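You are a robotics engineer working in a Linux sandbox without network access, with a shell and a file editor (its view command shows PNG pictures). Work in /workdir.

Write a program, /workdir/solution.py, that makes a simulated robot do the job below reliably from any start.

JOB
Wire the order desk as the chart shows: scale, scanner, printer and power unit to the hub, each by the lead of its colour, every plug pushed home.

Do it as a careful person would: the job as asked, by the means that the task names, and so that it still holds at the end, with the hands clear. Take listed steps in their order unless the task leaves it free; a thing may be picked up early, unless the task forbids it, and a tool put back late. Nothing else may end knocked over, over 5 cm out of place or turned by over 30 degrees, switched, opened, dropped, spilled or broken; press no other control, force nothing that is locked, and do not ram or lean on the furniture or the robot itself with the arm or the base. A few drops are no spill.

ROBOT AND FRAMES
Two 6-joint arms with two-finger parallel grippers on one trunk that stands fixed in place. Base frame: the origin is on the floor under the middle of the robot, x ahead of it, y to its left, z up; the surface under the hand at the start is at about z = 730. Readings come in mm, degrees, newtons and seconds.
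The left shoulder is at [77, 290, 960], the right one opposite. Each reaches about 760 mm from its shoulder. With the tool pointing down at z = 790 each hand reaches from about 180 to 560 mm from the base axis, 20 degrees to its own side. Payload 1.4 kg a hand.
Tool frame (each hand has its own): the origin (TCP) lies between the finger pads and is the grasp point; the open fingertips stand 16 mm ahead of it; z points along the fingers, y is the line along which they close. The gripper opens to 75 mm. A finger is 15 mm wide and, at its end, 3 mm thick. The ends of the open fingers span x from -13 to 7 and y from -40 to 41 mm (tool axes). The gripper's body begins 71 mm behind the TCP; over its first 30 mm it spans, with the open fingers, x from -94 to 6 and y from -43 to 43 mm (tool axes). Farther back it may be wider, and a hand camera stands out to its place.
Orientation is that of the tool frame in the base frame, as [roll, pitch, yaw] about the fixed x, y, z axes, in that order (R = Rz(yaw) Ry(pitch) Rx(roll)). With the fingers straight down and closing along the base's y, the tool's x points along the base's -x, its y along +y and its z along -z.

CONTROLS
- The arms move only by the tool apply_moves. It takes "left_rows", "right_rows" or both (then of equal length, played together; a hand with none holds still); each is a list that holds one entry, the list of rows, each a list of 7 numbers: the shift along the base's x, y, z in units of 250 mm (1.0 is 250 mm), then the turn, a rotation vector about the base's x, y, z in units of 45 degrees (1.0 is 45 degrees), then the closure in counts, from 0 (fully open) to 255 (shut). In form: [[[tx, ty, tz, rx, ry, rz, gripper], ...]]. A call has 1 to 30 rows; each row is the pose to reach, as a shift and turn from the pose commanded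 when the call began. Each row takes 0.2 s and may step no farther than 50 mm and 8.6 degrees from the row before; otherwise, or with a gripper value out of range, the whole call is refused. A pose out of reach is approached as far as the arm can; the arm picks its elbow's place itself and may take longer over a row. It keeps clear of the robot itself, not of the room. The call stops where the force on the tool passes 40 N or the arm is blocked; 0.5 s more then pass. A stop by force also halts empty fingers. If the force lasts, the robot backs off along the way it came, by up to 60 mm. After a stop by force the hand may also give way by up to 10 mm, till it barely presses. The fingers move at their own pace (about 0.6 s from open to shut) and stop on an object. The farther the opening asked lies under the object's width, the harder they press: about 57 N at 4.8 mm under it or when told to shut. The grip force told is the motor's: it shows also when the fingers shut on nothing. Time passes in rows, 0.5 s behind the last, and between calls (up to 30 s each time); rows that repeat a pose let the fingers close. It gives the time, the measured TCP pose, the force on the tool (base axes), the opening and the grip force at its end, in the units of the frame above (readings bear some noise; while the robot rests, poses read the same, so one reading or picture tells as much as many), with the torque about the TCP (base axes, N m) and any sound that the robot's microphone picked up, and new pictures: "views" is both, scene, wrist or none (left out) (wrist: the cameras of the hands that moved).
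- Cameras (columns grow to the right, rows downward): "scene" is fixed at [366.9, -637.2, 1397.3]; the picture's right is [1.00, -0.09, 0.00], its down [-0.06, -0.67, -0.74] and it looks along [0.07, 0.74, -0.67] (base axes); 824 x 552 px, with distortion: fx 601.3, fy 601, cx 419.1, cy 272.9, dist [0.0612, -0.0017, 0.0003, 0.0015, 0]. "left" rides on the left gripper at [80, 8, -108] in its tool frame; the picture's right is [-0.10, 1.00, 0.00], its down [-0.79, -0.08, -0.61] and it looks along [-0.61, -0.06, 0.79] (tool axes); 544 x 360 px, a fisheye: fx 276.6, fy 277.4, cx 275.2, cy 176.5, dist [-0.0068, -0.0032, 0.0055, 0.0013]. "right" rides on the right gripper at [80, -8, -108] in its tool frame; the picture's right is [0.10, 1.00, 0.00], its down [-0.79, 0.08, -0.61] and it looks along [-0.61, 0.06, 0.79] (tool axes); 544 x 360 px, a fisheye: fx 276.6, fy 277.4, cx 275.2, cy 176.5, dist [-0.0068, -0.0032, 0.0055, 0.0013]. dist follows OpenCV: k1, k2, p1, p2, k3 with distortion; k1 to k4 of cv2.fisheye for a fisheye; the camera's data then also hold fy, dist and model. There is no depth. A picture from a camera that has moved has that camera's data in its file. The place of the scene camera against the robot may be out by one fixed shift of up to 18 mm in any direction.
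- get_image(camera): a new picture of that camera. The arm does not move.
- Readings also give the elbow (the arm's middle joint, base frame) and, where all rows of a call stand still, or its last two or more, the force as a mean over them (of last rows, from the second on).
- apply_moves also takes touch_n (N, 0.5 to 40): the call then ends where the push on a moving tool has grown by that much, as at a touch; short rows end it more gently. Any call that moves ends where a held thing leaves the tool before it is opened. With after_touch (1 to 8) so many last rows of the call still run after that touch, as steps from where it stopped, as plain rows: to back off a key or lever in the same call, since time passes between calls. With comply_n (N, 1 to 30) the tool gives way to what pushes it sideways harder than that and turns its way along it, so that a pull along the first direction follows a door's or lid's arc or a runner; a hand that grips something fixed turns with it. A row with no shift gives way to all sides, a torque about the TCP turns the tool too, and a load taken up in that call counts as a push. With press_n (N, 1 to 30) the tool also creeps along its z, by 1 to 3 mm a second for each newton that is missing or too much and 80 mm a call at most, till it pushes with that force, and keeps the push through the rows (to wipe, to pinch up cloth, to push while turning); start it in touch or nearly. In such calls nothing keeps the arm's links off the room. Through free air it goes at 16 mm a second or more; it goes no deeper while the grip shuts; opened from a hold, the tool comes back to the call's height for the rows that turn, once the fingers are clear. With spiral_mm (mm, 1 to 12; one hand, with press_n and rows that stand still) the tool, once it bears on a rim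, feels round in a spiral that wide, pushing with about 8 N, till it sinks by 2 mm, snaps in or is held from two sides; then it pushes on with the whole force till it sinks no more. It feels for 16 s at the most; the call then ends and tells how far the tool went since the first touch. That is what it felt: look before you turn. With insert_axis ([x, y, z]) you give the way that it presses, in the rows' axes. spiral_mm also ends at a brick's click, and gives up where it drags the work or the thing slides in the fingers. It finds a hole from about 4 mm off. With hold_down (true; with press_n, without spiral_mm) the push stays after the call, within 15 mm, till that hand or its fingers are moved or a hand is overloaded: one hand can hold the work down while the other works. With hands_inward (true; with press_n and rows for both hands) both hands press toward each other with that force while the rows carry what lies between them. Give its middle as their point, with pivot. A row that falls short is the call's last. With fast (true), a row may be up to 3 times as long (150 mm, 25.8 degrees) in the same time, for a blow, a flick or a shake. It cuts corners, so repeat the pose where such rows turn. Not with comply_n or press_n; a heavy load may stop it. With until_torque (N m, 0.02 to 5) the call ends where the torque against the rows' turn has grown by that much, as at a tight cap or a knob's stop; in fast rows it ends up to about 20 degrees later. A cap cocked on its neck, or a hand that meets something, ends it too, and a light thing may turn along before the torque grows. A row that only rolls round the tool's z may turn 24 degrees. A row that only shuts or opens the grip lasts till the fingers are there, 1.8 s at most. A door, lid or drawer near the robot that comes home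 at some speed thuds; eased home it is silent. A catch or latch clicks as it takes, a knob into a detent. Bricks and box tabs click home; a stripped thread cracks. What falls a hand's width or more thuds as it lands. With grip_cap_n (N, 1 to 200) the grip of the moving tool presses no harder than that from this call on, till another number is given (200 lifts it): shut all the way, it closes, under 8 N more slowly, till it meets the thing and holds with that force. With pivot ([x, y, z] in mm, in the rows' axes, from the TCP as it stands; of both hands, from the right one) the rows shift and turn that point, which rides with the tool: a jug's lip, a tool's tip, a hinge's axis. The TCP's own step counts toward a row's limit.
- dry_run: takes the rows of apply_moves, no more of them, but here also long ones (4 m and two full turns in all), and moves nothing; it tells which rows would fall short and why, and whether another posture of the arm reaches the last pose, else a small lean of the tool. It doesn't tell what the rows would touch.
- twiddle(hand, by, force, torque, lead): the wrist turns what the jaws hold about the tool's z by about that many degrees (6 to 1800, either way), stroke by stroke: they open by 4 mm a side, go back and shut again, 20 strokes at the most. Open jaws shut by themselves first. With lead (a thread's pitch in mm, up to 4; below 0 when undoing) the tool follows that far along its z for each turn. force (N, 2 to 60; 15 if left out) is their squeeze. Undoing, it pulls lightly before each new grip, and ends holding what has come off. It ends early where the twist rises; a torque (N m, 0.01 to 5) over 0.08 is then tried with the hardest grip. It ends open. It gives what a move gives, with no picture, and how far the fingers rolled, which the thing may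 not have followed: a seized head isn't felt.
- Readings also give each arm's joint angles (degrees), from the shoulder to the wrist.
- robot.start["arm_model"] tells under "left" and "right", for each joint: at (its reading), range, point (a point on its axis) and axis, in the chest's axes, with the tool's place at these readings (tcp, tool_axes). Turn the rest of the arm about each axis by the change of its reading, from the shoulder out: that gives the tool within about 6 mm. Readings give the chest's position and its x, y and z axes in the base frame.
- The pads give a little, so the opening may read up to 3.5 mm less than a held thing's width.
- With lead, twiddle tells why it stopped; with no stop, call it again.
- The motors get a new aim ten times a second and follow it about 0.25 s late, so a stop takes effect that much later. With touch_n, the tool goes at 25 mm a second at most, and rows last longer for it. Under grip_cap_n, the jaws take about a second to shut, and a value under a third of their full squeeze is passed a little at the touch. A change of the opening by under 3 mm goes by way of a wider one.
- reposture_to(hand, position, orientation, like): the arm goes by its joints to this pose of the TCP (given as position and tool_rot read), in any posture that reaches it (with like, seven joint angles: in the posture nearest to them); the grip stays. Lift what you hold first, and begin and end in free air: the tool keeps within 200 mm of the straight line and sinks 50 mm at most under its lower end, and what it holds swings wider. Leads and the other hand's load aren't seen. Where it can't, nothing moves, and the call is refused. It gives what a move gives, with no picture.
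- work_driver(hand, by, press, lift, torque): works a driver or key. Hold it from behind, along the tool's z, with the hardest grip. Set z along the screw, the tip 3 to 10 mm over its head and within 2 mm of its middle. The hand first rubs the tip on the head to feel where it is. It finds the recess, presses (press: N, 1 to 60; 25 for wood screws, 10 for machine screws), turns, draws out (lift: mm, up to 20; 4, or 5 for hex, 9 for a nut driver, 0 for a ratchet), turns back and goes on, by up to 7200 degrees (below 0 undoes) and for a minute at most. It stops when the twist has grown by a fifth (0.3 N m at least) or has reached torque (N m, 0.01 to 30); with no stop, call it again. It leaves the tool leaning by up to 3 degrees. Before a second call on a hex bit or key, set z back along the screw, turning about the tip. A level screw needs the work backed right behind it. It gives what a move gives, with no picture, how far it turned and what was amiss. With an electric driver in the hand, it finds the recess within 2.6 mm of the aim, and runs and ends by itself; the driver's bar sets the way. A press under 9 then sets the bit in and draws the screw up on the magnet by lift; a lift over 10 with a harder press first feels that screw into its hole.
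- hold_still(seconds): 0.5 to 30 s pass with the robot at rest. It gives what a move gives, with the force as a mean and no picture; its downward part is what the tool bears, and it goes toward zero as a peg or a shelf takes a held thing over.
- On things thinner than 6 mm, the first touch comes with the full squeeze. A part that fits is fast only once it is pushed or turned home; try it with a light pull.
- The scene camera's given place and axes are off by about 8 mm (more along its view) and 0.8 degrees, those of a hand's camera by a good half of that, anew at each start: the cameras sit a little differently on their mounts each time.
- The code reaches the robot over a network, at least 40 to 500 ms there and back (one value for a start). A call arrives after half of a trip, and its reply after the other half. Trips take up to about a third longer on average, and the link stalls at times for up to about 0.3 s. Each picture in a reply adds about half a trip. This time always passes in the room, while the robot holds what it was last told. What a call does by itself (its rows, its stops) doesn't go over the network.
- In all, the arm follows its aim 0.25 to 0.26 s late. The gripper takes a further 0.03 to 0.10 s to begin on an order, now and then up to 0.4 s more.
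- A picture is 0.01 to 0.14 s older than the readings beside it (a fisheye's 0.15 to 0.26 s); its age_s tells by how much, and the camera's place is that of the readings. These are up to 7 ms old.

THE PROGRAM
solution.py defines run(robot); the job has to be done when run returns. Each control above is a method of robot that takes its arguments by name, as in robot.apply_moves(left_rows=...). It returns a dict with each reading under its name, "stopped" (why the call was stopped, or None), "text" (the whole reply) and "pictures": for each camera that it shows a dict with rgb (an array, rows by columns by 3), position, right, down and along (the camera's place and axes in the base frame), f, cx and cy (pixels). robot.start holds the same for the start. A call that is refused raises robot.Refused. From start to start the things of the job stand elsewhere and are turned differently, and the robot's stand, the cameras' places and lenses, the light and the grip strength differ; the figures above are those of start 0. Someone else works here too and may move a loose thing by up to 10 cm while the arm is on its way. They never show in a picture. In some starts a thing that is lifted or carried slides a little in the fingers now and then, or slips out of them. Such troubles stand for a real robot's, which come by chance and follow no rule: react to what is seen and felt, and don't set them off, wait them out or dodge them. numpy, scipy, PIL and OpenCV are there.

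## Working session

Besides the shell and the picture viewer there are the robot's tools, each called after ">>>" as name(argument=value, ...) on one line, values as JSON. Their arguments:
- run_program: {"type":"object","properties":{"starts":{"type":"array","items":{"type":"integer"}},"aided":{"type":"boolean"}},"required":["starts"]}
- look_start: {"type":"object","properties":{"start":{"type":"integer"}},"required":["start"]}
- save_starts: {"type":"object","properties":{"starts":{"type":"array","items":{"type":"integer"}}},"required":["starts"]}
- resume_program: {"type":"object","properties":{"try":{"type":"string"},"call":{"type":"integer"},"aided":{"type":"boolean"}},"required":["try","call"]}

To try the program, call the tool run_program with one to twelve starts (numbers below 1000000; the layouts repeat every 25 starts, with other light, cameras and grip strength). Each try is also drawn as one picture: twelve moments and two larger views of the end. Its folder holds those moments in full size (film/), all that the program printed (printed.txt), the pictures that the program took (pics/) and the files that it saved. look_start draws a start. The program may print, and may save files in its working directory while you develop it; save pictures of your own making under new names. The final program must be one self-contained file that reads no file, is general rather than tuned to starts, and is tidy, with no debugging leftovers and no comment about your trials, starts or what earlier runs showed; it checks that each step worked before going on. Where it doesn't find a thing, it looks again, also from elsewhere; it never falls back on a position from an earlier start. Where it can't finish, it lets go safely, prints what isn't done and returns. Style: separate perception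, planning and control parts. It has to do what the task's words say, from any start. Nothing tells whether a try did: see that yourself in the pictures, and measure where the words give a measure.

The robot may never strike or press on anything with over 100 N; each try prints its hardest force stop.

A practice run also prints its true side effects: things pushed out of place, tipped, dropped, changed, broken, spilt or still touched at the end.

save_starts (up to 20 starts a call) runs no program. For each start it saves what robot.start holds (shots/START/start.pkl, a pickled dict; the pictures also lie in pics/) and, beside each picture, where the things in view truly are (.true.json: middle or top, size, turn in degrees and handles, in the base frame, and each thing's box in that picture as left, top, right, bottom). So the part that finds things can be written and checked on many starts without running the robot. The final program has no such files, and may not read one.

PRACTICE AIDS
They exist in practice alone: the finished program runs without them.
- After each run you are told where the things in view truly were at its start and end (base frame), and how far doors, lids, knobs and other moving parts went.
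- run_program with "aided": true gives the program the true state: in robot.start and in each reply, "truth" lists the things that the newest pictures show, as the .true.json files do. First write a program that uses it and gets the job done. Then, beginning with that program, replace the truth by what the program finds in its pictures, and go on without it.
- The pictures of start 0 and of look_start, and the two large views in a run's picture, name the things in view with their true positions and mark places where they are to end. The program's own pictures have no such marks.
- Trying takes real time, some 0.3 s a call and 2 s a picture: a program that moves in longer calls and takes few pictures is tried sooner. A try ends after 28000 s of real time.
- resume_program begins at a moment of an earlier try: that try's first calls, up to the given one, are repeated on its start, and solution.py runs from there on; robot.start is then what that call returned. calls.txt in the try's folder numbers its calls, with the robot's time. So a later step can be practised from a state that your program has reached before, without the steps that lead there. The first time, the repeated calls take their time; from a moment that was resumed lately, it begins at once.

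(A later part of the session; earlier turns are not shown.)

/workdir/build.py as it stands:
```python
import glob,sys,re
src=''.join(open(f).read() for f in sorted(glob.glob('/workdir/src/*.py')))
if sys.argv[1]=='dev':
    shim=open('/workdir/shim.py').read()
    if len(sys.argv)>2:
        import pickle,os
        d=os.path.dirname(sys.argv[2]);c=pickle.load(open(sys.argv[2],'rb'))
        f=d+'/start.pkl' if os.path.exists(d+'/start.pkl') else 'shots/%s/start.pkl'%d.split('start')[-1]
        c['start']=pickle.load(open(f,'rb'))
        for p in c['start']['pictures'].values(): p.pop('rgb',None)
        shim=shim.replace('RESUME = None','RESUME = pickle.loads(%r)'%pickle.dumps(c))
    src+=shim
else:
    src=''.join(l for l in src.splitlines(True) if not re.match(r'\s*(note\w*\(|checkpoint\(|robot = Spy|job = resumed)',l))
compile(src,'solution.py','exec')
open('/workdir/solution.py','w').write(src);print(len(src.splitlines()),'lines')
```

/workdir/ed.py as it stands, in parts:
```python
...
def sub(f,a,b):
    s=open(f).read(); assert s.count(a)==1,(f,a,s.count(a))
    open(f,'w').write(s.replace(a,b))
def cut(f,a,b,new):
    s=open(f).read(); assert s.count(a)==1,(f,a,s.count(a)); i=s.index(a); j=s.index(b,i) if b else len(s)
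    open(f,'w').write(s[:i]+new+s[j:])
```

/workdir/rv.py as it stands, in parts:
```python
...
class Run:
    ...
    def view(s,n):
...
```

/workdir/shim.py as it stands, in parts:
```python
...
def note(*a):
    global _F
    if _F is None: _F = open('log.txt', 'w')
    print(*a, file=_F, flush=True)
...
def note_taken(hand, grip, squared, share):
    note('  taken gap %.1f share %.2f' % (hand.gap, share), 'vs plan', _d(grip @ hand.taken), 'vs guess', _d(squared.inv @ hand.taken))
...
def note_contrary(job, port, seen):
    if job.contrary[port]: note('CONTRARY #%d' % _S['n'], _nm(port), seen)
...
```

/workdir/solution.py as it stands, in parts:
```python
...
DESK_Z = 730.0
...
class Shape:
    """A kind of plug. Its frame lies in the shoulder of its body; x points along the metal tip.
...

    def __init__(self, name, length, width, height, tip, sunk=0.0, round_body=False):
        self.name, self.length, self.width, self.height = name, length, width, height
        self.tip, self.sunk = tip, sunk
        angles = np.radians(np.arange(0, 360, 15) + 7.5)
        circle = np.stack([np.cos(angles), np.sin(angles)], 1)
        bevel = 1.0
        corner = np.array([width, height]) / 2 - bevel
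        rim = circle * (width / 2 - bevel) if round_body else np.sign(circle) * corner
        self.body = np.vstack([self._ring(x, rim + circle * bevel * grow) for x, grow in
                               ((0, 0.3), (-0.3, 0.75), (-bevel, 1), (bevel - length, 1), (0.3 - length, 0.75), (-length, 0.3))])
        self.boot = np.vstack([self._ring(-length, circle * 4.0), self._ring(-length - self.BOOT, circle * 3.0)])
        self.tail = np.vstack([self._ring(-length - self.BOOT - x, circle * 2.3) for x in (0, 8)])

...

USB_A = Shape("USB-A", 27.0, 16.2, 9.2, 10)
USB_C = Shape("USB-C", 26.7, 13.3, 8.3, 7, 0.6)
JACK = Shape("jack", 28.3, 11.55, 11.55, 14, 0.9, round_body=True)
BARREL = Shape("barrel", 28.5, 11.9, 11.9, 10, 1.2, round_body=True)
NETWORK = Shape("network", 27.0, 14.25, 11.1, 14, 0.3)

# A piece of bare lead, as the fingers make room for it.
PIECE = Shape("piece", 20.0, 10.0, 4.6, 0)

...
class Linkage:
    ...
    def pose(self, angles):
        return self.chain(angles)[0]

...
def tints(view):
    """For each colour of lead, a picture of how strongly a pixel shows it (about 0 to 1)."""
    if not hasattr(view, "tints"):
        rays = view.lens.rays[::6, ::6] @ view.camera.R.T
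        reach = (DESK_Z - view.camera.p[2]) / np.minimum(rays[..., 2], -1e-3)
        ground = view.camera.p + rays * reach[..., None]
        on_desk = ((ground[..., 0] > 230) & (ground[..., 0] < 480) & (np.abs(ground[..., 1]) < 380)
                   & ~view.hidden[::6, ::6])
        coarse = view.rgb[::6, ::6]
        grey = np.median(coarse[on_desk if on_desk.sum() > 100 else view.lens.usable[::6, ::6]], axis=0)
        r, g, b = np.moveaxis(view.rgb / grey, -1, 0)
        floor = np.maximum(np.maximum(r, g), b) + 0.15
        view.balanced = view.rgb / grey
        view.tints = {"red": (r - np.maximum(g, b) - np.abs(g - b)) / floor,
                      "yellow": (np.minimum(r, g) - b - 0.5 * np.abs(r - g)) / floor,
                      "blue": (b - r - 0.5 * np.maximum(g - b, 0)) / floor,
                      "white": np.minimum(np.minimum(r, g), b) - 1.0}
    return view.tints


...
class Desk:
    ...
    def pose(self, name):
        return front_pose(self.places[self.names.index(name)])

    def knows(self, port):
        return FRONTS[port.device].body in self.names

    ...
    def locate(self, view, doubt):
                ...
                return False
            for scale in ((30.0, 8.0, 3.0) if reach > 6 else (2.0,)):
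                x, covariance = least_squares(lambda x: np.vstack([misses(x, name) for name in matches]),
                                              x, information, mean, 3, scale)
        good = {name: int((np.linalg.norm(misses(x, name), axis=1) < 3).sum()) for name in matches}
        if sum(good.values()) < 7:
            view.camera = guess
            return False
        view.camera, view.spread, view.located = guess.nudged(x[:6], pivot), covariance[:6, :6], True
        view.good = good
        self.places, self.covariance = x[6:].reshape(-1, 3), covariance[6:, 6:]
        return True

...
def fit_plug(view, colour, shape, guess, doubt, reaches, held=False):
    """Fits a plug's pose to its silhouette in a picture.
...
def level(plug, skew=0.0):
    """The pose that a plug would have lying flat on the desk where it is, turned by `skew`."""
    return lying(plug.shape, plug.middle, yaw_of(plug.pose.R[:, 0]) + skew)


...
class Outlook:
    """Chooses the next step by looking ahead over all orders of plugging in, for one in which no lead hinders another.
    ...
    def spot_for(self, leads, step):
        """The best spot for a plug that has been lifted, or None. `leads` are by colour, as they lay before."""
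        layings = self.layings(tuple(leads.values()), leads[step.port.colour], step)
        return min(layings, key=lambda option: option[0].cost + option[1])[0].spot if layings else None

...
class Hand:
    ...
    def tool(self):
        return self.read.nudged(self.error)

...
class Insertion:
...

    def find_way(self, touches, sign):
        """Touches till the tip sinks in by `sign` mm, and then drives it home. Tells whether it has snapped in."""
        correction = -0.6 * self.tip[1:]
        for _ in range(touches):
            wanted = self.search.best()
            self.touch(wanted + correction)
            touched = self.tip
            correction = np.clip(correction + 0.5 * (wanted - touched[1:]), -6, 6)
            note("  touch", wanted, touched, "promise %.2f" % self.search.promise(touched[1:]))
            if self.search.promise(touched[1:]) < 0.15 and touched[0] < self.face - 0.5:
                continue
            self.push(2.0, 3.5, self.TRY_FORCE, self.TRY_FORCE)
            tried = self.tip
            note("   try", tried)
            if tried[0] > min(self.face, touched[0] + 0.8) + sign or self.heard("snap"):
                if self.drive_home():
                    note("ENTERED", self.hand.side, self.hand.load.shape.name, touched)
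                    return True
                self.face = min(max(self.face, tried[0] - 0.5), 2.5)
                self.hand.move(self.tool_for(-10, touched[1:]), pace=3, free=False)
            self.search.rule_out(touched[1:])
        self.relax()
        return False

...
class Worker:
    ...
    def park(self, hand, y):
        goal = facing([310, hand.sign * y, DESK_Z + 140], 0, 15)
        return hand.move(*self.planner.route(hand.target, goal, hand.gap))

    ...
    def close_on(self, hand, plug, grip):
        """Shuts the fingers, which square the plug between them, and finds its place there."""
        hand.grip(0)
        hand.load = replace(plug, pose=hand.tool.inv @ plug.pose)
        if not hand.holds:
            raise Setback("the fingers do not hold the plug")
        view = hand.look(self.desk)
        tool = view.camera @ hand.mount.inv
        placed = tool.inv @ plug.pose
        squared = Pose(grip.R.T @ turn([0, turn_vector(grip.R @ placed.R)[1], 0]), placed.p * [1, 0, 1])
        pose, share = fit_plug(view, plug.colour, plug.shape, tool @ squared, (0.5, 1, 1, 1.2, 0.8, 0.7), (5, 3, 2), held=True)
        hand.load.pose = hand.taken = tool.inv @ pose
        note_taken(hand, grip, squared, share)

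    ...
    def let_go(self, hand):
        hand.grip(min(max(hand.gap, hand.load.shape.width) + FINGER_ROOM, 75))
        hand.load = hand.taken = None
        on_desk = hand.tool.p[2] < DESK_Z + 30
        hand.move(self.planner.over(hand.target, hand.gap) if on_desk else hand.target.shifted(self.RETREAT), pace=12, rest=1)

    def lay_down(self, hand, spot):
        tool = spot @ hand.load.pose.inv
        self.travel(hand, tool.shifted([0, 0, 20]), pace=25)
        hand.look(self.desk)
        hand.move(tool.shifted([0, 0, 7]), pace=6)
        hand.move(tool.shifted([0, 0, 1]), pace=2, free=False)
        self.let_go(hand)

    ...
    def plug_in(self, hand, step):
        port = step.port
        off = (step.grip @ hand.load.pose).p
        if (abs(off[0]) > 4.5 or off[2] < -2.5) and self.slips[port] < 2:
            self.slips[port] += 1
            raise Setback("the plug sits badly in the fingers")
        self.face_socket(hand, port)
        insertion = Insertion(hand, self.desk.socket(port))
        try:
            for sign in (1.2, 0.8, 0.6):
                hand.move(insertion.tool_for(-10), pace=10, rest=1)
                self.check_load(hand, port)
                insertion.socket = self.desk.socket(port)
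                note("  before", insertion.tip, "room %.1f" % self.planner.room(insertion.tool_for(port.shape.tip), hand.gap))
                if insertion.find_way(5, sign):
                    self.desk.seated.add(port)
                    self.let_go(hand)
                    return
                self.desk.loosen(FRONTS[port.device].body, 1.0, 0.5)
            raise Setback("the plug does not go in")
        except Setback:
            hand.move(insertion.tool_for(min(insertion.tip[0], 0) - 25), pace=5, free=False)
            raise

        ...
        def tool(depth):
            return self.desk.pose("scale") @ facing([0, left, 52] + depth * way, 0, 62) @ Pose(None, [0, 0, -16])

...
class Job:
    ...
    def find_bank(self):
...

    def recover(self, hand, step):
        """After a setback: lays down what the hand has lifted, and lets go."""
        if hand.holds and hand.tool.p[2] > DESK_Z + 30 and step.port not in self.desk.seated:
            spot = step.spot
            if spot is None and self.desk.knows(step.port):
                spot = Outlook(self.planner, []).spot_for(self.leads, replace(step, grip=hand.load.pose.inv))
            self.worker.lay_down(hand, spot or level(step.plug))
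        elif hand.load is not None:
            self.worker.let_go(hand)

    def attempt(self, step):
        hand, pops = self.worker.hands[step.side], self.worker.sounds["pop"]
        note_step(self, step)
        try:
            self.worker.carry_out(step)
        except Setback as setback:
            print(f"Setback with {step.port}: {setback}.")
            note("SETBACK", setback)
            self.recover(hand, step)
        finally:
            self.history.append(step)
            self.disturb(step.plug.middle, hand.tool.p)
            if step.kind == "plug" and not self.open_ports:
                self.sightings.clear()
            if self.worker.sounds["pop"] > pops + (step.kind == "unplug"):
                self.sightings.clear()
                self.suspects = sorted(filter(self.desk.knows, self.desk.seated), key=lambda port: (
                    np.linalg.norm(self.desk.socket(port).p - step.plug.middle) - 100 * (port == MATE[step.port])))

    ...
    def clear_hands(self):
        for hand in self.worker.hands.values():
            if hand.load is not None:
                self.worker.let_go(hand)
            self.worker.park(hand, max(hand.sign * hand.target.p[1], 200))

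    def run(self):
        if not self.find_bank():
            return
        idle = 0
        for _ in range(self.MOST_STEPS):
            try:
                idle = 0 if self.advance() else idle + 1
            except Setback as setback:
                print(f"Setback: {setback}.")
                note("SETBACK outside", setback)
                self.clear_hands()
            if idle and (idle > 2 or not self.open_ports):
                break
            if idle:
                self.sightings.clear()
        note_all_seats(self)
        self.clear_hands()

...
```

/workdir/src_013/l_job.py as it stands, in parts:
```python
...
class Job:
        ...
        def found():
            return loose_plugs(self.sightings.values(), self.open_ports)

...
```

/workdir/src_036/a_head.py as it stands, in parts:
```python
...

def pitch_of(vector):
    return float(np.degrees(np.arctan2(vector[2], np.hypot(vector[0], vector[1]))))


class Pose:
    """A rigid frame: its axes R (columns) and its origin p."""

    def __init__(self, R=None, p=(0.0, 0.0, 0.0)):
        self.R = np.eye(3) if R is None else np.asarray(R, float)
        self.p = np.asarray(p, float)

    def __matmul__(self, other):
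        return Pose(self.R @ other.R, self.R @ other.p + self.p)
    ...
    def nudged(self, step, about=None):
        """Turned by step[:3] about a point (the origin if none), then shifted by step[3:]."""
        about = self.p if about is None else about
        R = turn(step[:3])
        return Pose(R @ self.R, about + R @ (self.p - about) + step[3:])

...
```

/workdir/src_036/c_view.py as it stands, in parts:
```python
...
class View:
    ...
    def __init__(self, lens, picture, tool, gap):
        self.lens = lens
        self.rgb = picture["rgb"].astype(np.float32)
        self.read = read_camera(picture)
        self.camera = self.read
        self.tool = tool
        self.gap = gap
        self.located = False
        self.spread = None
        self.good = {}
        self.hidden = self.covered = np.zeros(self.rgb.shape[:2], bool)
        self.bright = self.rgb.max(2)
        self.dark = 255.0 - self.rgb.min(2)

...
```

```bash
cd /workdir && cat src/h_find.py src/h_lead.py
```

```text
@dataclass(eq=False)
class Plug:
    """A plug as seen: `score` tells how well (0 to 1), `grain` how finely (mm to the pixel).

    One whose place is only foreseen has a `doubt` (mm).
    """
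    colour: str
    shape: Shape
    pose: Pose
    score: float = 1.0
    grain: float = 0.0
    doubt: float = 0.0

    @property
    def middle(self):
        return self.pose.out([-self.shape.length / 2, 0, 0])

    @property
    def tip(self):
        return self.pose.out([self.shape.tip, 0, 0])

    @property
    def boot(self):
        """Where the bare lead begins."""
        return self.pose.out([-self.shape.length - Shape.BOOT, 0, 0])

    @property
    def raised(self):
        return is_raised(self.pose)


def is_raised(pose):
    """Whether a plug with this pose is in a socket rather than on the desk."""
    return pose.p[2] > DESK_Z + SOCKET_HEIGHT - 10


def seated_plug(desk, port):
    return Plug(port.colour, port.shape, desk.socket(port))


def lying(shape, middle, yaw):
    """Pose of a plug that lies on the desk with the middle of its body over a point."""
    R = heading(yaw)
    return Pose(R, np.array([middle[0], middle[1], DESK_Z + shape.height / 2 + 0.4]) + R[:, 0] * shape.length / 2)


def draw_boxes(canvas, view, boxes):
    """Fills what convex things (given by their corners) hide of a picture."""
    for corners in boxes:
        inner = np.linspace(0, 1, 5)[:, None, None, None]
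        points = view.camera.into((corners[:, None] * inner + corners[None] * (1 - inner)).reshape(-1, 3))
        points = points[points[:, 2] > 0.25 * np.linalg.norm(points, axis=1)]
        if len(points) > 3:
            fill_hull(canvas, view.lens.pixel(points))


def covers(view, desk):
    """For each colour, how much of each pixel its lead covers; and which pixels show the bare desk or leads."""
    blocked = view.hidden.astype(np.uint8)
    draw_boxes(blocked, view, desk.boxes())
    rays = view.lens.rays @ view.camera.R.T
    ground = view.camera.p + rays * ((DESK_Z - view.camera.p[2]) / np.minimum(rays[..., 2], -1e-3))[..., None]
    local = desk.pose("bank").into(ground)
    clear = (blocked == 0) & (local[..., 0] > -300) & (local[..., 0] < 90) & (np.abs(local[..., 1] - 30) < 480)
    found, coloured = {}, np.zeros_like(clear)
    for colour in ("red", "yellow", "blue"):
        tinted = (cv2.GaussianBlur(tints(view)[colour], (0, 0), 0.8) > 0.17) & clear
        strength = contrast(view, colour)
        full = cv2.dilate(cv2.GaussianBlur(strength, (0, 0), 1.0), np.ones((9, 9)))
        found[colour] = np.clip((strength / np.maximum(full, 0.25) - 0.2) / 0.45, 0, 1) * tinted
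        coloured |= tinted
    pale = cv2.GaussianBlur(contrast(view, "white"), (0, 0), 0.6)
    bare = clear & ~ndimage.binary_dilation(coloured, iterations=3) & (pale > 0.5)
    for _ in range(3):
        plain = cv2.GaussianBlur(pale * bare, (0, 0), 12) / (cv2.GaussianBlur(bare.astype(np.float32), (0, 0), 12) + 1e-4)
        strength = pale / np.maximum(plain, 0.5) - 1
        bare &= ~ndimage.binary_dilation(strength > 0.15, iterations=2)
    full = cv2.dilate(strength * clear, np.ones((9, 9)))
    found["white"] = np.clip((strength / np.maximum(full, 0.4) - 0.2) / 0.4, 0, 1) * (clear & ~coloured)
    for port in filter(desk.knows, desk.seated):
        mask = np.zeros_like(blocked)
        fill_hull(mask, view.pixel(desk.socket(port).out(port.shape.body * [1.1, 1.3, 1.3])))
        found[port.colour][mask > 0] = 0
    return {colour: cover.astype(np.float32) for colour, cover in found.items()}, clear


def from_above(view, image, low, size, grain=1.0, z=DESK_Z + 5.0):
    """A picture laid out on a level: rows run along x, columns along y, from the corner `low`."""
    x, y = np.meshgrid(*(low[k] + grain * np.arange(size[k]) for k in (0, 1)), indexing="ij")
    return sample(image, view.pixel(np.stack([x, y, np.full_like(x, z)], -1)))


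def plug_stencil(shape, yaw, ray, half=36):
    """Weights that score a lying plug's look from above along a ray: its parts count for, their surround against."""
    pose = lying(shape, (0, 0), yaw)
    parts = []
    for points in (shape.body, np.vstack([shape.boot, shape.tail]), shape.tail * [-1, 1, 1] - [shape.length, 0, 0]):
        points = pose.out(points)
        flat = points[:, :2] + ray[:2] * ((DESK_Z + 5.0 - points[:, 2]) / ray[2])[:, None]
        canvas = np.zeros((2 * half + 1,) * 2, np.uint8)
        fill_hull(canvas, flat[:, ::-1] + half)
        parts.append(canvas)
    body, tail, nose = parts
    disc = cv2.getStructuringElement(cv2.MORPH_ELLIPSE, (9, 9))
    surround = cv2.dilate(body, disc) & ~body & ~cv2.dilate(tail, disc[2:7, 2:7]) & 1
    tail = tail & ~body & 1
    return sum(weight * part.astype(np.float32) / max(int(part.sum()), 1)
               for weight, part in ((0.8, body), (0.2, tail), (-0.8, surround), (-0.2, nose)))


def trails(view, cover, shape, pose):
    """How plainly a lead leaves a plug at its rear and not at its tip: 1 if so, -1 if the other way round."""
    angles, radii = np.meshgrid(np.radians(np.arange(-44, 45, 2)), (33, 37, 41, 45))
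    fan = np.stack([radii * np.cos(angles), radii * np.sin(angles), np.full(radii.shape, 2.0 - shape.height / 2)], -1)
    rear, tip = (sample(cover, view.pixel(pose.out(fan * [way, 1, 1] - [shape.length / 2, 0, 0]))).max(1).mean() for way in (-1, 1))
    return rear - tip


def find_plugs(view, cover, colour, shapes):
    """The lying plugs of one colour in a picture. For each place, every shape that may lie there."""
    low = view.camera.p[:2] - 400
    top = from_above(view, cover, low, (800, 800))
    thick = cv2.GaussianBlur(top, (0, 0), 4.0)
    peaks = np.argwhere((thick == cv2.dilate(thick, np.ones((25, 25)))) & (thick > 0.5))
    top = np.pad(top, 48)
    plugs, tried = [], []
    for row, column in peaks[np.argsort(-thick[tuple(peaks.T)])]:
        spot = np.array([low[0] + row, low[1] + column, DESK_Z + 5.0])
        ray = spot - view.camera.p
        grain = ray @ ray / -ray[2] / view.lens.f[0]
        if grain > 2.3 or len(tried) > 7 or any(np.linalg.norm(other - spot) < 10 for other in tried):
            continue
        tried.append(spot)
        window = top[row:row + 97, column:column + 97]
        for shape in shapes:
            def match(yaw):
                scores = cv2.matchTemplate(window, plug_stencil(shape, yaw, ray), cv2.TM_CCORR)
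                return scores.max(), yaw, np.unravel_index(np.argmax(scores), scores.shape)

            coarse = sorted(map(match, range(-180, 180, 15)), reverse=True)
            other_way = next(entry for entry in coarse if abs(wrap(entry[1] - coarse[0][1])) > 120)
            fits = []
            for _, yaw, _ in (coarse[0], other_way):
                score, yaw, at = max(map(match, range(yaw - 9, yaw + 10, 3)))
                if score > 0.4:
                    pose = lying(shape, spot[:2] + at - 12, yaw)
                    pose, share = fit_plug(view, colour, shape, pose, (3, 1.5, 6, 5, 4, 0.3), (6, 4, 2) if grain < 1.5 else (4, 2))
                    score = 0.5 * (score + share) + 0.1 * (trails(view, cover, shape, pose) - 1)
                    fits.append(Plug(colour, shape, pose, score - 0.06 * (pose.R[0, 0] < -0.3), grain))
            plugs += sorted(fits, key=lambda plug: plug.score)[-1:]
    return [plug for plug in plugs if plug.score > 0.55]


def refound(view, plug, doubt):
    """A lying plug as a new picture shows it, within about `doubt` mm of where it was; or None."""
    pose, share = fit_plug(view, plug.colour, plug.shape, plug.pose, (2, 1, 2 * doubt, doubt, doubt, 0.3), (2 + 2 * doubt, 3, 2))
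    return replace(plug, pose=pose, score=share) if share > 0.65 else None


def filled(view, desk, port):
    """Whether a picture shows a plug in a port's socket; None where it cannot tell."""
    socket = desk.socket(port)
    eye = socket.into(view.camera.p)
    if not view.located or np.linalg.norm(eye) > 340 or abs(eye[1]) > -0.9 * eye[0]:
        return None
    if sum(count for name, count in view.good.items() if FRONTS[name].body == FRONTS[port.device].body) < 2:
        return None
    reach = min(14.0, -11 * eye[0] / max(eye[2], 1.0))
    body = [(x, y, port.shape.height / 2 - 1) for x in np.linspace(-reach, -3, 5) for y in (-2.5, 0, 2.5)]
    pixels = view.pixel(socket.out(body + [(0, y, z) for y in (-14, 14) for z in (2, 5)]))
    if not view.lens.holds(pixels, 3).all() or sample(ndimage.binary_dilation(view.hidden, iterations=3) * 1.0, pixels[None]).any():
        return None
    values = sample(contrast(view, port.colour), pixels[None])[0]
    excess = np.median(values[:len(body)]) - np.median(values[len(body):])
    return True if excess > 0.3 else False if excess < 0.2 else None


def find_seated(view, desk, port):
    """The plug in a port's socket, which may stand out of it or askew, or None."""
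    best = None
    for out, yaw in ((0, 0), (4, 0), (8, 0), (1, 10), (1, -10)):
        if yaw and best.score > 0.8:
            break
        guess = desk.socket(port) @ Pose(heading(yaw), [-out, -yaw / 6, 0])
        pose, share = fit_plug(view, port.colour, port.shape, guess, (0.5, 1, 3 if yaw else 1, 3, 0.7, 0.7), (3, 2))
        if best is None or share > best.score + 0.2 * (yaw != 0):
            best = Plug(port.colour, port.shape, pose, share)
    return best if best.score > 0.45 else None


def standing_out(view, desk, port):
    """How far a plug's shoulder stands out of its socket; None unless a picture shows it well from behind."""
    socket = desk.socket(port)
    plug = find_seated(view, desk, port) if abs(socket.into(view.camera.p)[1]) < 60 else None
    if plug is None or plug.score < 0.65:
        return None
    corners = plug.pose.out([(0, side * port.shape.width / 2, 0) for side in (-1, 1)])
    return port.shape.sunk - socket.into(corners)[:, 0].min()


class Sighting:
    """What one picture shows of the leads that lie on the desk, and of the sockets: whether each is filled, and how deep."""

    def __init__(self, view, desk, colours=tuple(WIRING)):
        self.view = view
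        self.covers, self.clear = covers(view, desk)
        self.plugs = []
        for colour in colours:
            shapes = {port.shape for port in PORTS if port.colour == colour and port not in desk.seated}
            self.plugs += find_plugs(view, self.covers[colour], colour, shapes) if shapes else []
        self.miss_maps = {colour: self._miss_map(colour) for colour in colours}
        sockets = {port: filled(view, desk, port) for port in filter(desk.knows, PORTS)}
        self.sockets = {port: seen for port, seen in sockets.items() if seen is not None}
        gaps = {port: standing_out(view, desk, port) for port in desk.seated if sockets.get(port)}
        self.gaps = {port: gap for port, gap in gaps.items() if gap is not None}

    def _miss_map(self, colour):
        own = self.covers[colour]
        far = cv2.distanceTransform((own < 0.5).astype(np.uint8), cv2.DIST_L2, 3)
        miss = 0.5 * np.clip(1 - cv2.GaussianBlur(own, (0, 0), 1.5) / 0.8, 0, 1) + 0.5 * np.minimum(far / 10, 1)
        others = cv2.dilate(sum(cover for other, cover in self.covers.items() if other != colour), np.ones((3, 3)))
        seen = cv2.erode((self.clear & self.view.lens.usable).astype(np.float32), np.ones((5, 5)))
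        return np.dstack([np.where(others > 0.5, np.minimum(miss, 0.45), miss), seen])

    def misses(self, colour, points):
        """How little a lead of this colour shows at some points (0 to 1), and how well this picture tells."""
        miss, seen = sample(self.miss_maps[colour], self.view.pixel(points)[None])[0].T
        return miss, seen * np.clip((330 - np.linalg.norm((points - self.view.camera.p)[:, :2], axis=1)) / 120, 0, 1)


def seen_again(view, desk, plug):
    """A lying plug as a closer picture shows it; None if it has gone, or turns out to be of another kind."""
    found = [other for other in Sighting(view, desk, [plug.colour]).plugs
             if np.linalg.norm(other.middle - plug.middle) < 30 and (other.score > 0.75 or other.pose.R[:, 0] @ plug.pose.R[:, 0] > 0.8)]
    tracked = refound(view, plug, 3.0)
    if tracked is not None:
        found.append(replace(tracked, score=0.85 * tracked.score))
    best = max(found, key=lambda other: other.score + 0.08 * (other.shape is plug.shape), default=None)
    return best if best is not None and best.shape is plug.shape else None


def loose_plugs(sightings, ports):
    """The plugs for these ports, as {port: plug}. Of two like plugs the left one is for the left port."""
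    chosen = {}
    for colour in WIRING:
        wanted = [port for port in ports if port.colour == colour]
        seen = [plug for sighting in sightings for plug in sighting.plugs if plug.colour == colour]
        options = [[None] + [plug for plug in seen if plug.shape is port.shape] for port in wanted]
        best, pick = 0.0, ()
        for plugs in itertools.product(*options):
            found = [plug for plug in plugs if plug is not None]
            if len(found) == 2 and np.linalg.norm(found[0].middle - found[1].middle) < 18:
                continue
            merit = sum(plug.score - 0.08 * plug.grain - 0.4 for plug in found)
            if merit > best:
                best, pick = merit, plugs
        if len(pick) == 2 and wanted[0].shape is wanted[1].shape and None not in pick:
            pick = sorted(pick, key=lambda plug: -plug.middle[1])
        chosen.update({port: plug for port, plug in zip(wanted, pick) if plug is not None})
    return chosen


# ======================================================================================
# Perception: the courses of the leads
# ======================================================================================

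def sag(run, reach=100.0):
    """Height above the desk of a lead's middle line, so far behind a plug that is in its socket."""
    return LEAD_RADIUS + (SOCKET_HEIGHT - LEAD_RADIUS) * np.exp(-(run / reach) ** 2)


def run_along(line):
    return np.r_[0, np.cumsum(np.linalg.norm(np.diff(line, axis=0), axis=1))]


def crossings(first, second):
    """Where two lines of points cross in their first two axes: the (broken) number of the point on each,
    and the crossing's sense, 1 if the second line runs to the left of the first and -1 if to its right."""
    def cross(a, b):
        return a[..., 0] * b[..., 1] - a[..., 1] * b[..., 0]

    u, v = np.diff(first, axis=0)[:, None], np.diff(second, axis=0)[None]
    apart, sense = second[None, :-1] - first[:-1, None], cross(u, v) + 1e-12
    s, t = cross(apart, v) / sense, cross(apart, u) / sense
    i, j = np.nonzero((s >= 0) & (s < 1) & (t >= 0) & (t < 1))
    return np.column_stack([i + s[i, j], j + t[i, j], np.sign(sense[i, j])])


class Lead:
    """A lead's middle line from tip to tip: from the plug for its left port, along `curve`, to the other plug.

    `dips` lists its crossings with other leads, as (their colour, the run to there, the chance that it is the lower).
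    """

    SPACING = 5.0

    def __init__(self, plugs, curve, dips=None):
        self.colour, self.curve = plugs[0].colour, curve
        self.ends = dict(zip(ENDS[self.colour], plugs))
        self.foreseen, self.dips = dips is not None, dips or []
        line = np.vstack([plugs[0].tip, curve, plugs[1].tip])
        run = run_along(line)
        self.run = np.arange(0, run[-1], self.SPACING)
        self.points = np.stack([np.interp(self.run, run, axis) for axis in line.T], 1)
        self.radius, self.from_socket = np.full(len(self.run), LEAD_RADIUS), np.full(len(self.run), 500.0)
        for port, plug in self.ends.items():
            behind = self.run_from(port, self.run) - plug.shape.tip
            self.radius[(behind > -2) & (behind < plug.shape.length + 2)] = plug.shape.width / 2
            if plug.raised:
                self.from_socket = np.minimum(self.from_socket, behind)

    @property
    def loose_ports(self):
        return [port for port, plug in self.ends.items() if not plug.raised]

    def run_from(self, port, run):
        """Turns a run from the first tip into one from the tip of a port's plug, or back."""
        return run if port == ENDS[self.colour][0] else self.run[-1] - run

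    def run_to(self, point):
        return self.run[np.argmin(np.linalg.norm(self.points - point, axis=1))]

    def at(self, run):
        return np.stack([np.interp(run, self.run, axis) for axis in self.points.T], -1)


def lead_misses(sightings, colour, points):
    """How little the pictures show a lead of this colour at some points (0 to 1; middling where unseen)."""
    total, weights = 0.35 * 0.15, 0.15
    for sighting in sightings:
        miss, weight = sighting.misses(colour, points)
        total, weights = total + miss * weight, weights + weight
    return total / weights


def feel_along(sightings, desk, port, plug, links, kept=600):
    """The likeliest ways of a lead from a plug's boot, in links of a 24th of it: their points, last yaws and costs."""
    length, rest = LEAD_LENGTH[port.colour] / 24, REST_BENDS[port.colour] * (0.5 if port == ENDS[port.colour][0] else -0.5)
    bends = np.radians(np.arange(-40.0, 41, 5))
    reaches = np.array([70.0, 95, 125, 170] if plug.raised else [1e-3])
    ways = np.tile(plug.boot, (len(reaches), 1, 1))
    yaws, costs = np.full(len(reaches), np.radians(yaw_of(-plug.pose.R[:, 0]))), np.zeros(len(reaches))
    for link in range(links):
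        parent, bend = (grid.ravel() for grid in np.meshgrid(np.arange(len(ways)), bends))
        yaw, points = yaws[parent] + bend, ways[parent, -1]
        points[:, :2] += length * np.stack([np.cos(yaw), np.sin(yaw)], 1)
        points[:, 2] = DESK_Z + sag((link + 1) * length, reaches[parent])
        cost = (costs[parent] + 1.5 * (bend - np.interp(link / 2, range(len(rest)), rest)) ** 2
                + lead_misses(sightings, port.colour, points) + 2 * (desk.distances(points) < 0))
        order = np.argsort(cost)
        cells = np.round(np.column_stack([points / 3, yaw / 0.2]))[order] @ [1e9, 1e6, 1e3, 1]
        best = order[np.sort(np.unique(cells, return_index=True)[1])[:kept]]
        ways = np.concatenate([ways[parent[best]], points[best, None]], 1)
        yaws, costs, reaches = yaw[best], cost[best], reaches[parent[best]]
    return ways, yaws, costs


def trace_between(sightings, desk, ends):
    """The lead between its two plugs, felt out from both."""
    (out, out_yaws, out_costs), (back, back_yaws, back_costs) = (feel_along(sightings, desk, *end, 12) for end in ends.items())
    apart = np.linalg.norm((out[:, None, -1] - back[None, :, -1]) * [1, 1, 0.5], axis=-1)
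    kink = np.radians(wrap(np.degrees(out_yaws[:, None] - back_yaws) + 180))
    first, second = np.unravel_index(np.argmin(out_costs[:, None] + back_costs + apart / 8 + 1.5 * kink ** 2), apart.shape)
    joint = (out[first, -1] + back[second, -1]) / 2
    return Lead(list(ends.values()), np.vstack([out[first, :-1], joint, back[second, -2::-1]]))


def trace_from(sightings, desk, port, plug):
    """The lead from its one known plug. The other plug is guessed, and has no score."""
    curve, shape = feel_along(sightings, desk, port, plug, 24)[0][0], MATE[port].shape
    way = unit(curve[-1] - curve[-2])
    guess = Plug(port.colour, shape, lying(shape, curve[-1] + way * (Shape.BOOT + shape.length / 2), yaw_of(way)), score=0.0)
    return Lead([plug, guess], curve) if port == ENDS[port.colour][0] else Lead([guess, plug], curve[::-1])


def unbroken(sighting, lead, run, half=18):
    """Whether a picture shows a lead in one piece round a place on it; None where it does not show both sides."""
    pixels = sighting.view.pixel(lead.at(run + np.arange(-40, 41, 2.0)))
    corner = np.round(pixels[len(pixels) // 2]).astype(int) - half
    window = cv2.getRectSubPix(sighting.covers[lead.colour], (2 * half + 1,) * 2, tuple(map(float, corner + half)))
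    pieces = cv2.connectedComponents((window > 0.5).astype(np.uint8))[1]
    if not pieces.any():
        return None
    away, nearest = ndimage.distance_transform_edt(pieces == 0, return_indices=True)
    inside = np.round(pixels - corner).astype(int)
    inside = inside[(np.abs(inside - half) <= half - 2).all(1)]
    sides = inside[[0, -1]][:, ::-1].T
    if away[tuple(sides)].max() > 6:
        return None
    first, last = pieces[tuple(nearest[:, sides[0], sides[1]])]
    return first == last


def chance_under(sightings, lead, other, runs):
    """The chance that a lead passes under another at a crossing: the upper one shows unbroken there."""
    votes = np.clip((other.at(runs[1])[2] - lead.at(runs[0])[2]) / 10, -0.9, 0.9)
    for sighting in sightings:
        seen = crossings(sighting.view.pixel(lead.points), sighting.view.pixel(other.points))[:, :2] * Lead.SPACING
        for mine, theirs in seen[np.abs(seen - runs).max(1) < 30]:
            whole = unbroken(sighting, lead, mine), unbroken(sighting, other, theirs)
            if None not in whole:
                votes += int(whole[1]) - int(whole[0])
            elif True in whole:
                votes += 0.4 if whole[1] else -0.4
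    return float(np.clip(0.5 + 0.6 * votes, 0, 1))


def find_leads(sightings, desk, plugs):
    """The leads of which a plug is known, by colour. `plugs` are the loose ones."""
    known = {**plugs, **{port: seated_plug(desk, port) for port in filter(desk.knows, desk.seated)}}
    leads = {}
    for colour, ports in ENDS.items():
        ends = {port: known[port] for port in ports if port in known}
        if ends:
            leads[colour] = trace_between(sightings, desk, ends) if len(ends) == 2 else trace_from(sightings, desk, *ends.popitem())
    for lead, other in itertools.combinations(leads.values(), 2):
        for runs in crossings(lead.points, other.points)[:, :2] * Lead.SPACING:
            chance = chance_under(sightings, lead, other, runs)
            lead.dips.append((other.colour, runs[0], chance))
            other.dips.append((lead.colour, runs[1], 1 - chance))
    return leads


def unclear_spots(sightings, leads):
    """The places where a loose lead meets another, or may meet it, and the pictures do not tell which lies on top."""
    for lead, other in itertools.permutations(leads.values(), 2):
        if lead.loose_ports:
            yield from (lead.at(run) for colour, run, chance in lead.dips if colour == other.colour and 0.2 < chance < 0.8)
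            near = np.linalg.norm(lead.points[:, None, :2] - other.points[:, :2], axis=-1).min(1) < 15
            seen = sum(sighting.misses(lead.colour, lead.points)[1] for sighting in sightings)
            yield from lead.points[near & ndimage.binary_erosion(seen < 0.2, iterations=2)]
```

```bash
cd /workdir && cat shim.py; cat ed.py; grep -n "note" src/*.py | cut -c1-150
```

```text
# ---- dev shim
import pickle, os, time
np.set_printoptions(precision=2, suppress=True, linewidth=220)
_F = None
_S = dict(n=0, t=0, truth=[], looks=[], t0=time.time())
RESUME = None
def note(*a):
    global _F
    if _F is None: _F = open('log.txt', 'w')
    print(*a, file=_F, flush=True)
class Spy:
    def __init__(s, r):
        s.r = r; s.start = r.start; s.Refused = r.Refused
        if RESUME:
            for p in RESUME['start']['pictures'].values(): p['rgb'] = np.zeros((360, 544, 3), np.uint8)
            s.start = {**RESUME['start'], **r.start, 'pictures': RESUME['start']['pictures']}
        pickle.dump({**s.start, 'pictures': {k: {a: b for a, b in p.items() if a != 'rgb'} for k, p in s.start['pictures'].items()}}, open('start.pkl', 'wb'))
    def __getattr__(s, k):
        def f(**kw):
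            o = getattr(s.r, k)(**kw); _S['n'] += 1
            if 'time_s' in o: _S['t'] = o['time_s']
            if o.get('truth'): _S['truth'] = o['truth']
            if k == 'apply_moves':
                h = 'left' if 'left_rows' in kw else 'right'
                ex = [l for l in o['text'].split('\n') if not l.startswith(('left_', 'right_', 'chest', 'time', 'stops so')) and 'joints allow' not in l]
                note('    #%d t=%.0f' % (_S['n'], o['time_s']), h[0], len(kw[h + '_rows'][0]), o[h + '_position'], 'F', o[h + '_contact_force'], 'gap', o[h + '_finger_gap'], ex or '')
            elif k == 'dry_run' and 'short' in o['text']: note('    #%d' % _S['n'], o['text'][:200])
            return o
        return f
def ang(P): return 'yaw %.1f pitch %.1f roll %.1f' % (yaw_of(P.R[:, 0]), pitch_of(P.R[:, 0]), pitch_of(P.R[:, 1]))
def _p(P): return (P.R, P.p)
def note_look(hand, view, desk):
    note('   look #%d' % _S['n'], hand.side[0], view.located and view.good, hand.error)
    _S['looks'].append(dict(n=_S['n'], side=hand.side, camera=_p(view.camera), mount=_p(hand.mount), read=_p(hand.read), gap=hand.gap, located=view.located,
        names=list(desk.names), places=desk.places.copy(), cov=desk.covariance.copy(), seated=[PORTS.index(p) for p in desk.seated], truth=_S['truth'],
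        load=hand.load and (hand.load.colour, hand.load.shape.name, _p(hand.load.pose))))
    pickle.dump(_S['looks'], open('looks.pkl', 'wb'))
def _d(Q): return '%s %s' % (Q.p.round(1), turn_vector(Q.R).round(1))
def _nm(q): return '%s/%s' % (q.colour[0], q.device[:3])
def _tilt(g): return 90 + pitch_of(g.R[:, 2]) if g.R[0, 2] > 0 else -90 - pitch_of(g.R[:, 2])
def note_taken(hand, grip, squared, share):
    note('  taken gap %.1f share %.2f' % (hand.gap, share), 'vs plan', _d(grip @ hand.taken), 'vs guess', _d(squared.inv @ hand.taken))
def note_load(hand, taken, pose, share, slid, slid_share, moved):
    note('  load gap %.1f' % hand.gap, 'tight %.2f' % share, _d(taken.inv @ pose), 'moved %.1f' % moved, 'loose %.2f' % slid_share, _d(taken.inv @ slid))
def _ds(s): return '%s:%s:%s%.0f' % (s.kind[0], _nm(s.port), s.side[0], _tilt(s.grip))
def note_options(unaided, troubled, options):
    best = {}
    for c, s in sorted(options, key=lambda o: o[0]): best.setdefault((s.kind, s.port), (c, s))
    note(' options rest %.1f' % unaided, [_nm(p) for p in troubled], ' '.join('%s=%.1f(%.1f)' % (_ds(s), c, s.cost) for c, s in list(best.values())[:10]))
def note_step(job, step):
    L = tuple(job.leads.values()); O = Outlook(job.planner, []); own = job.leads.get(step.port.colour); cc = ''
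    if own is not None and not step.plug.raised:
        goal = step.spot or job.desk.socket(step.port)
        cc = ' '.join(['c%s%.1f' % (o.colour[0], v) for o in L for v in [O.clash(step.plug, step.grip, step.skew, o)] if v > .5] + ['s%s%.1f' % (o.colour[0], v) for o in L if o is not own for v in [snag(own, step.plug, goal, o)] if v > .5])
    note('STEP #%d t=%.0f real=%.0f' % (_S['n'], _S['t'], time.time() - _S['t0']), step.kind, _nm(step.port), step.side, 'tilt %.0f' % _tilt(step.grip), 'SKEW %d' % step.skew if step.skew else '', 'cost %.1f' % step.cost,
         step.plug.middle.round(0), 'yaw %.0f' % yaw_of(step.plug.pose.R[:, 0]), 'SPOT %s' % step.spot.p.round(0) if step.spot is not None else '', 'GUESS' if not step.plug.score else '', cc)
    _S.setdefault('moments', []).append(dict(n=_S['n'], line='STEP #%d %s' % (_S['n'], _ds(step)), desk=(list(job.desk.names), job.desk.places.copy(), [PORTS.index(p) for p in job.desk.seated]),
        leads={c: dict(ends=[(p.pose.R, p.pose.p, p.score) for p in l.ends.values()], curve=l.curve, dips=l.dips, miss=0) for c, l in job.leads.items()},
        step=(step.kind, PORTS.index(step.port), step.side, _p(step.grip), _p(step.plug.pose), step.spot and _p(step.spot), step.skew)))
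    pickle.dump(_S['moments'], open('moments.pkl', 'wb'))
def note_plugs(job):
    plugs = job.plugs
    note('PLUGS', ' '.join('%s(%d,%d|%d|%.2f)' % (_nm(q), *p.middle[:2], yaw_of(p.pose.R[:, 0]), p.score) for q, p in plugs.items()), 'missing', [_nm(q) for q in job.open_ports if q not in plugs])
    note(' dips', [(L.colour[0], c[0], int(run), round(ch, 2)) for L in job.leads.values() for c, run, ch in L.dips if L.colour < c], 'gaps', ' '.join('%s %.1f' % (_nm(p), g) for p, g in job.gaps.items()))
    note(' map', job.desk.names, job.desk.places.round(1).tolist())
def note_contrary(job, port, seen):
    if job.contrary[port]: note('CONTRARY #%d' % _S['n'], _nm(port), seen)
def _seat(desk, view, port):
    P = find_seated(view, desk, port)
    return '%s %s' % (_nm(port), P and '%s %.2f' % (desk.socket(port).into(P.pose.p).round(1), P.score))
def note_seat(worker, hand, port): note('SEAT', _seat(worker.desk, hand.look(worker.desk), port))
def note_all_seats(job):
    note('GAPS', ' '.join('%s %.1f' % (_nm(p), g) for p, g in job.gaps.items()))
    note('END t=%.0f real=%.0f' % (_S['t'], time.time() - _S['t0']), dict(job.worker.sounds), [_nm(p) for p in job.open_ports])
def _state(o):
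    return {k: (('Pose', v.R, v.p) if isinstance(v, Pose) else v) for k, v in vars(o).items() if k not in ('robot', 'lens', 'linkage', 'load', 'sounds')}
def checkpoint(job):
    d = job.desk
    pickle.dump(dict(hands={s: _state(h) for s, h in job.worker.hands.items()}, desk=(d.names, d.places, d.covariance, [PORTS.index(p) for p in d.seated]), n=_S['n'],
        sounds=dict(job.worker.sounds), shoves=job.shoved_from), open('ck_%d.pkl' % _S['n'], 'wb'))
    note('CHECKPOINT', _S['n'])
    if _S['t'] > 1300: note('END cut'); raise SystemExit
def resumed(job, robot):
    if RESUME:
        c = RESUME; _S['n'] = c['n']
        for s, h in job.worker.hands.items():
            for k, v in c['hands'][s].items(): setattr(h, k, Pose(v[1], v[2]) if isinstance(v, tuple) and v[0] == 'Pose' else v)
        d = job.desk; d.names, d.places, d.covariance = c['desk'][:3]; d.seated.update(PORTS[i] for i in c['desk'][3])
        job.worker.sounds.update(c['sounds']); job.shoved_from = c['shoves'] if isinstance(c['shoves'], list) else []
        job.find_bank = lambda: True
    return job
_run = run
def run(robot):
    import traceback, sys, io
    out, sys.stdout = sys.stdout, io.StringIO()
    try: _run(robot)
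    except SystemExit: print('CUT')
    except Exception: note('END CRASH', traceback.format_exc()); print('CRASH')
    text, sys.stdout = sys.stdout.getvalue().splitlines(), out
    print(len([l for l in text if l.startswith('Setback')]), 'setbacks;', ' '.join(l for l in text if not l.startswith('Setback'))[:120])
K='/workdir/src/k_hand.py';I='/workdir/src/i_plan.py';J='/workdir/src/l_job.py';H='/workdir/src/h_find.py';G='/workdir/src/g_plugs.py';F='/workdir/src/f_desk.py';B='/workdir/src/b_things.py'
def sub(f,a,b):
    s=open(f).read(); assert s.count(a)==1,(f,a,s.count(a))
    open(f,'w').write(s.replace(a,b))
def cut(f,a,b,new):
    s=open(f).read(); assert s.count(a)==1,(f,a,s.count(a)); i=s.index(a); j=s.index(b,i) if b else len(s)
    open(f,'w').write(s[:i]+new+s[j:])
src/i_plan.py:387:        note_options(plain, troubled, options)
src/k_hand.py:143:        note_look(self, view, desk)
src/l_job.py:70:            note("  touch", wanted, touched, "promise %.2f" % self.search.promise(touched[1:]))
src/l_job.py:75:            note("   try", tried)
src/l_job.py:78:                    note("ENTERED", self.hand.side, self.hand.load.shape.name, touched)
src/l_job.py:89:        note("   home", self.tip, self.heard("snap"))
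src/l_job.py:95:            note("   rock", self.tip, self.heard("snap"))
src/l_job.py:100:            note("   again", self.tip)
src/l_job.py:102:        note("   relaxed", self.tip)
src/l_job.py:112:            note("   pull", force, self.tip, self.heard("pop"))
src/l_job.py:175:        note_taken(hand, grip, squared, share)
src/l_job.py:184:            note("  sight", plug and (round(float(plug.score), 2), plug.middle - step.plug.middle, ang(plug.pose)))
src/l_job.py:199:            note("  closer", closer and (round(closer.score, 2), level(plug).into(level(closer).p)))
src/l_job.py:205:        note("  down", level(plug, step.skew).into(hand.tool.p) - step.grip.p, "pitch %.1f" % pitch_of(plug.pose.R[:, 0]))
src/l_job.py:241:        note_load(hand, taken, pose, share, slid, slid_share, moved)
src/l_job.py:294:                note("  before", insertion.tip, "room %.1f" % self.planner.room(insertion.tool_for(port.shape.tip), hand.gap))
src/l_job.py:317:            note("  draw", hand.gap, hand.tool.p - grasp.p)
src/l_job.py:425:            note_contrary(self, port, seen)
src/l_job.py:460:            note("  station", due[0].side[0], *map(int, (due[0].left, due[0].back, due[0].tilt, due[0].yaw)))
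src/l_job.py:505:        note_step(self, step)
src/l_job.py:510:            note("SETBACK", setback)
src/l_job.py:531:        note("STEP shove")
src/l_job.py:541:        note_plugs(self)
src/l_job.py:564:                note("SETBACK outside", setback)
src/l_job.py:570:        note_all_seats(self)
```

```bash
cd /workdir && cat > /tmp/e2.py <<'E'
from ed import *
A='/workdir/src/a_head.py';C='/workdir/src/c_view.py';S='/workdir/shim.py'
# helpers that only the dev log needs
cut(A,'def pitch_of(vector):','class Pose:','')
sub(S,"def note(*a):","def pitch_of(vector): return float(np.degrees(np.arctan2(vector[2], np.hypot(vector[0], vector[1]))))\nfor _s, _n in ((USB_A, 'USB-A'), (USB_C, 'USB-C'), (JACK, 'jack'), (BARREL, 'barrel'), (NETWORK, 'network'), (PIECE, 'piece')): _s.name = _n\ndef note(*a):")
sub(B,'''    def __init__(self, name, length, width, height, tip, sunk=0.0, round_body=False):
        self.name, self.length, self.width, self.height = name, length, width, height
''','''    def __init__(self, length, width, height, tip, sunk=0.0, round_body=False):
        self.length, self.width, self.height = length, width, height
''')
for n in ('"USB-A", ','"USB-C", ','"jack", ','"barrel", ','"network", ','"piece", '): sub(B,'Shape('+n,'Shape(')
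sub(J,'''        pose, share = fit_plug(view, plug.colour, plug.shape, tool @ squared''','''        pose, _ = fit_plug(view, plug.colour, plug.shape, tool @ squared''')
sub(J,'note_taken(hand, grip, squared, share)','note_taken(hand, grip, squared, _)')
sub(C,'''        self.spread = None
        self.good = {}
''','''        self.good = {}
        self.balanced = self.tints = None
''')
sub(F,'if not hasattr(view, "tints"):','if view.tints is None:')
sub(F,'''        view.camera, view.spread, view.located = guess.nudged(x[:6], pivot), covariance[:6, :6], True
        view.good = good
''','''        view.camera, view.located, view.good = guess.nudged(x[:6], pivot), True, good
''')
sub(J,'''    def find_way(self, touches, sign):
        """Touches till the tip sinks in by `sign` mm,''','''    def find_way(self, touches, sinking):
        """Touches till the tip goes in by `sinking` mm,''')
sub(J,'touched[0] + 0.8) + sign or','touched[0] + 0.8) + sinking or')
sub(J,'for sign in (1.2, 0.8, 0.6):','for sinking in (1.2, 0.8, 0.6):')
sub(J,'insertion.find_way(5, sign)','insertion.find_way(5, sinking)')
cut(J,'    def recover(self, hand, step):','    def attempt(self, step):','''    def carries(self, hand, step):
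        return hand.holds and hand.tool.p[2] > DESK_Z + 30 and step.port not in self.desk.seated

    def release(self, hand, step):
        """Lays down what a hand has lifted in a step, and lets go."""
        if self.carries(hand, step):
            with suppress(Setback):
                self.worker.lay_down(hand, step.spot or level(step.plug))
        if hand.load is not None:
            self.worker.let_go(hand)

    def recover(self, hand, step):
        """After a setback: frees the hand, with a good spot for the plug if it carries one."""
        if self.carries(hand, step) and step.spot is None and self.desk.knows(step.port):
            step = replace(step, spot=Outlook(self.planner, []).spot_for(self.leads, replace(step, grip=hand.load.pose.inv)))
        self.release(hand, step)

''')
sub(J,'''            if hand.load is not None:
                self.worker.let_go(hand)
            self.worker.park(''','''            if hand.load is not None:
                self.release(hand, self.history[-1])
            self.worker.park(''')
sub(J,'''        if not self.find_bank():
            return
''','''        if not self.find_bank():
            print("The hub is not found.")
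            return
''')
sub(J,'''            except Setback as setback:
                print(f"Setback: {setback}.")
                note("SETBACK outside", setback)
                self.clear_hands()
''','''            except (Setback, LookupError, ValueError, cv2.error) as setback:
                print(f"Setback: {setback}.")
                note_outside(setback)
                self.sightings.clear()
                self.clear_hands()
''')
sub(S,"def note_contrary(","def note_outside(e):\n    import traceback\n    note('SETBACK outside', e if isinstance(e, Setback) else 'CRASH ' + traceback.format_exc())\ndef note_contrary(")
E
PYTHONPATH=/workdir python /tmp/e2.py && python build.py final && cat > /tmp/unused.py <<'E'
import ast,collections
src=open('/workdir/solution.py').read();T=ast.parse(src)
loads=collections.Counter()
for n in ast.walk(T):
    if isinstance(n,ast.Name) and isinstance(n.ctx,ast.Load): loads[n.id]+=1
    if isinstance(n,ast.Attribute) and isinstance(n.ctx,ast.Load): loads[n.attr]+=1
for n in ast.walk(T):
    if isinstance(n,(ast.FunctionDef,ast.ClassDef)) and not loads[n.name] and not n.name.startswith('__'): print('def',n.name)
    if isinstance(n,ast.Attribute) and isinstance(n.ctx,ast.Store) and not loads[n.attr]: print('attr',n.attr,n.lineno)
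    if isinstance(n,(ast.Import,ast.ImportFrom)):
        for a in n.names:
            if not loads[(a.asname or a.name)]: print('import',a.name)
    if isinstance(n,ast.Name) and isinstance(n.ctx,ast.Store) and not loads[n.id] and n.id!='_': print('name',n.id,n.lineno)
    if isinstance(n,ast.FunctionDef):
        L={x.id for x in ast.walk(n) if isinstance(x,ast.Name) and isinstance(x.ctx,ast.Load)}
        for x in ast.walk(n):
            if isinstance(x,ast.Name) and isinstance(x.ctx,ast.Store) and x.id not in L and x.id!='_': print('local',n.name,x.id)
        for a in n.args.args:
            if a.arg not in L and a.arg!='self': print('arg',n.name,a.arg)
print('longest',sorted((len(l) for l in src.splitlines()),reverse=True)[:12], sum(len(l)>130 for l in src.splitlines()))
E
python /tmp/unused.py; grep -n "note\|open(\|pickle" solution.py | head
```

```text
2579 lines
longest [138, 137, 137, 136, 136, 133, 132, 132, 132, 132, 131, 131] 14
```

```bash
cd /workdir && python build.py dev && rm -rf src_037 && cp -r src src_037
```

```text
2714 lines
```

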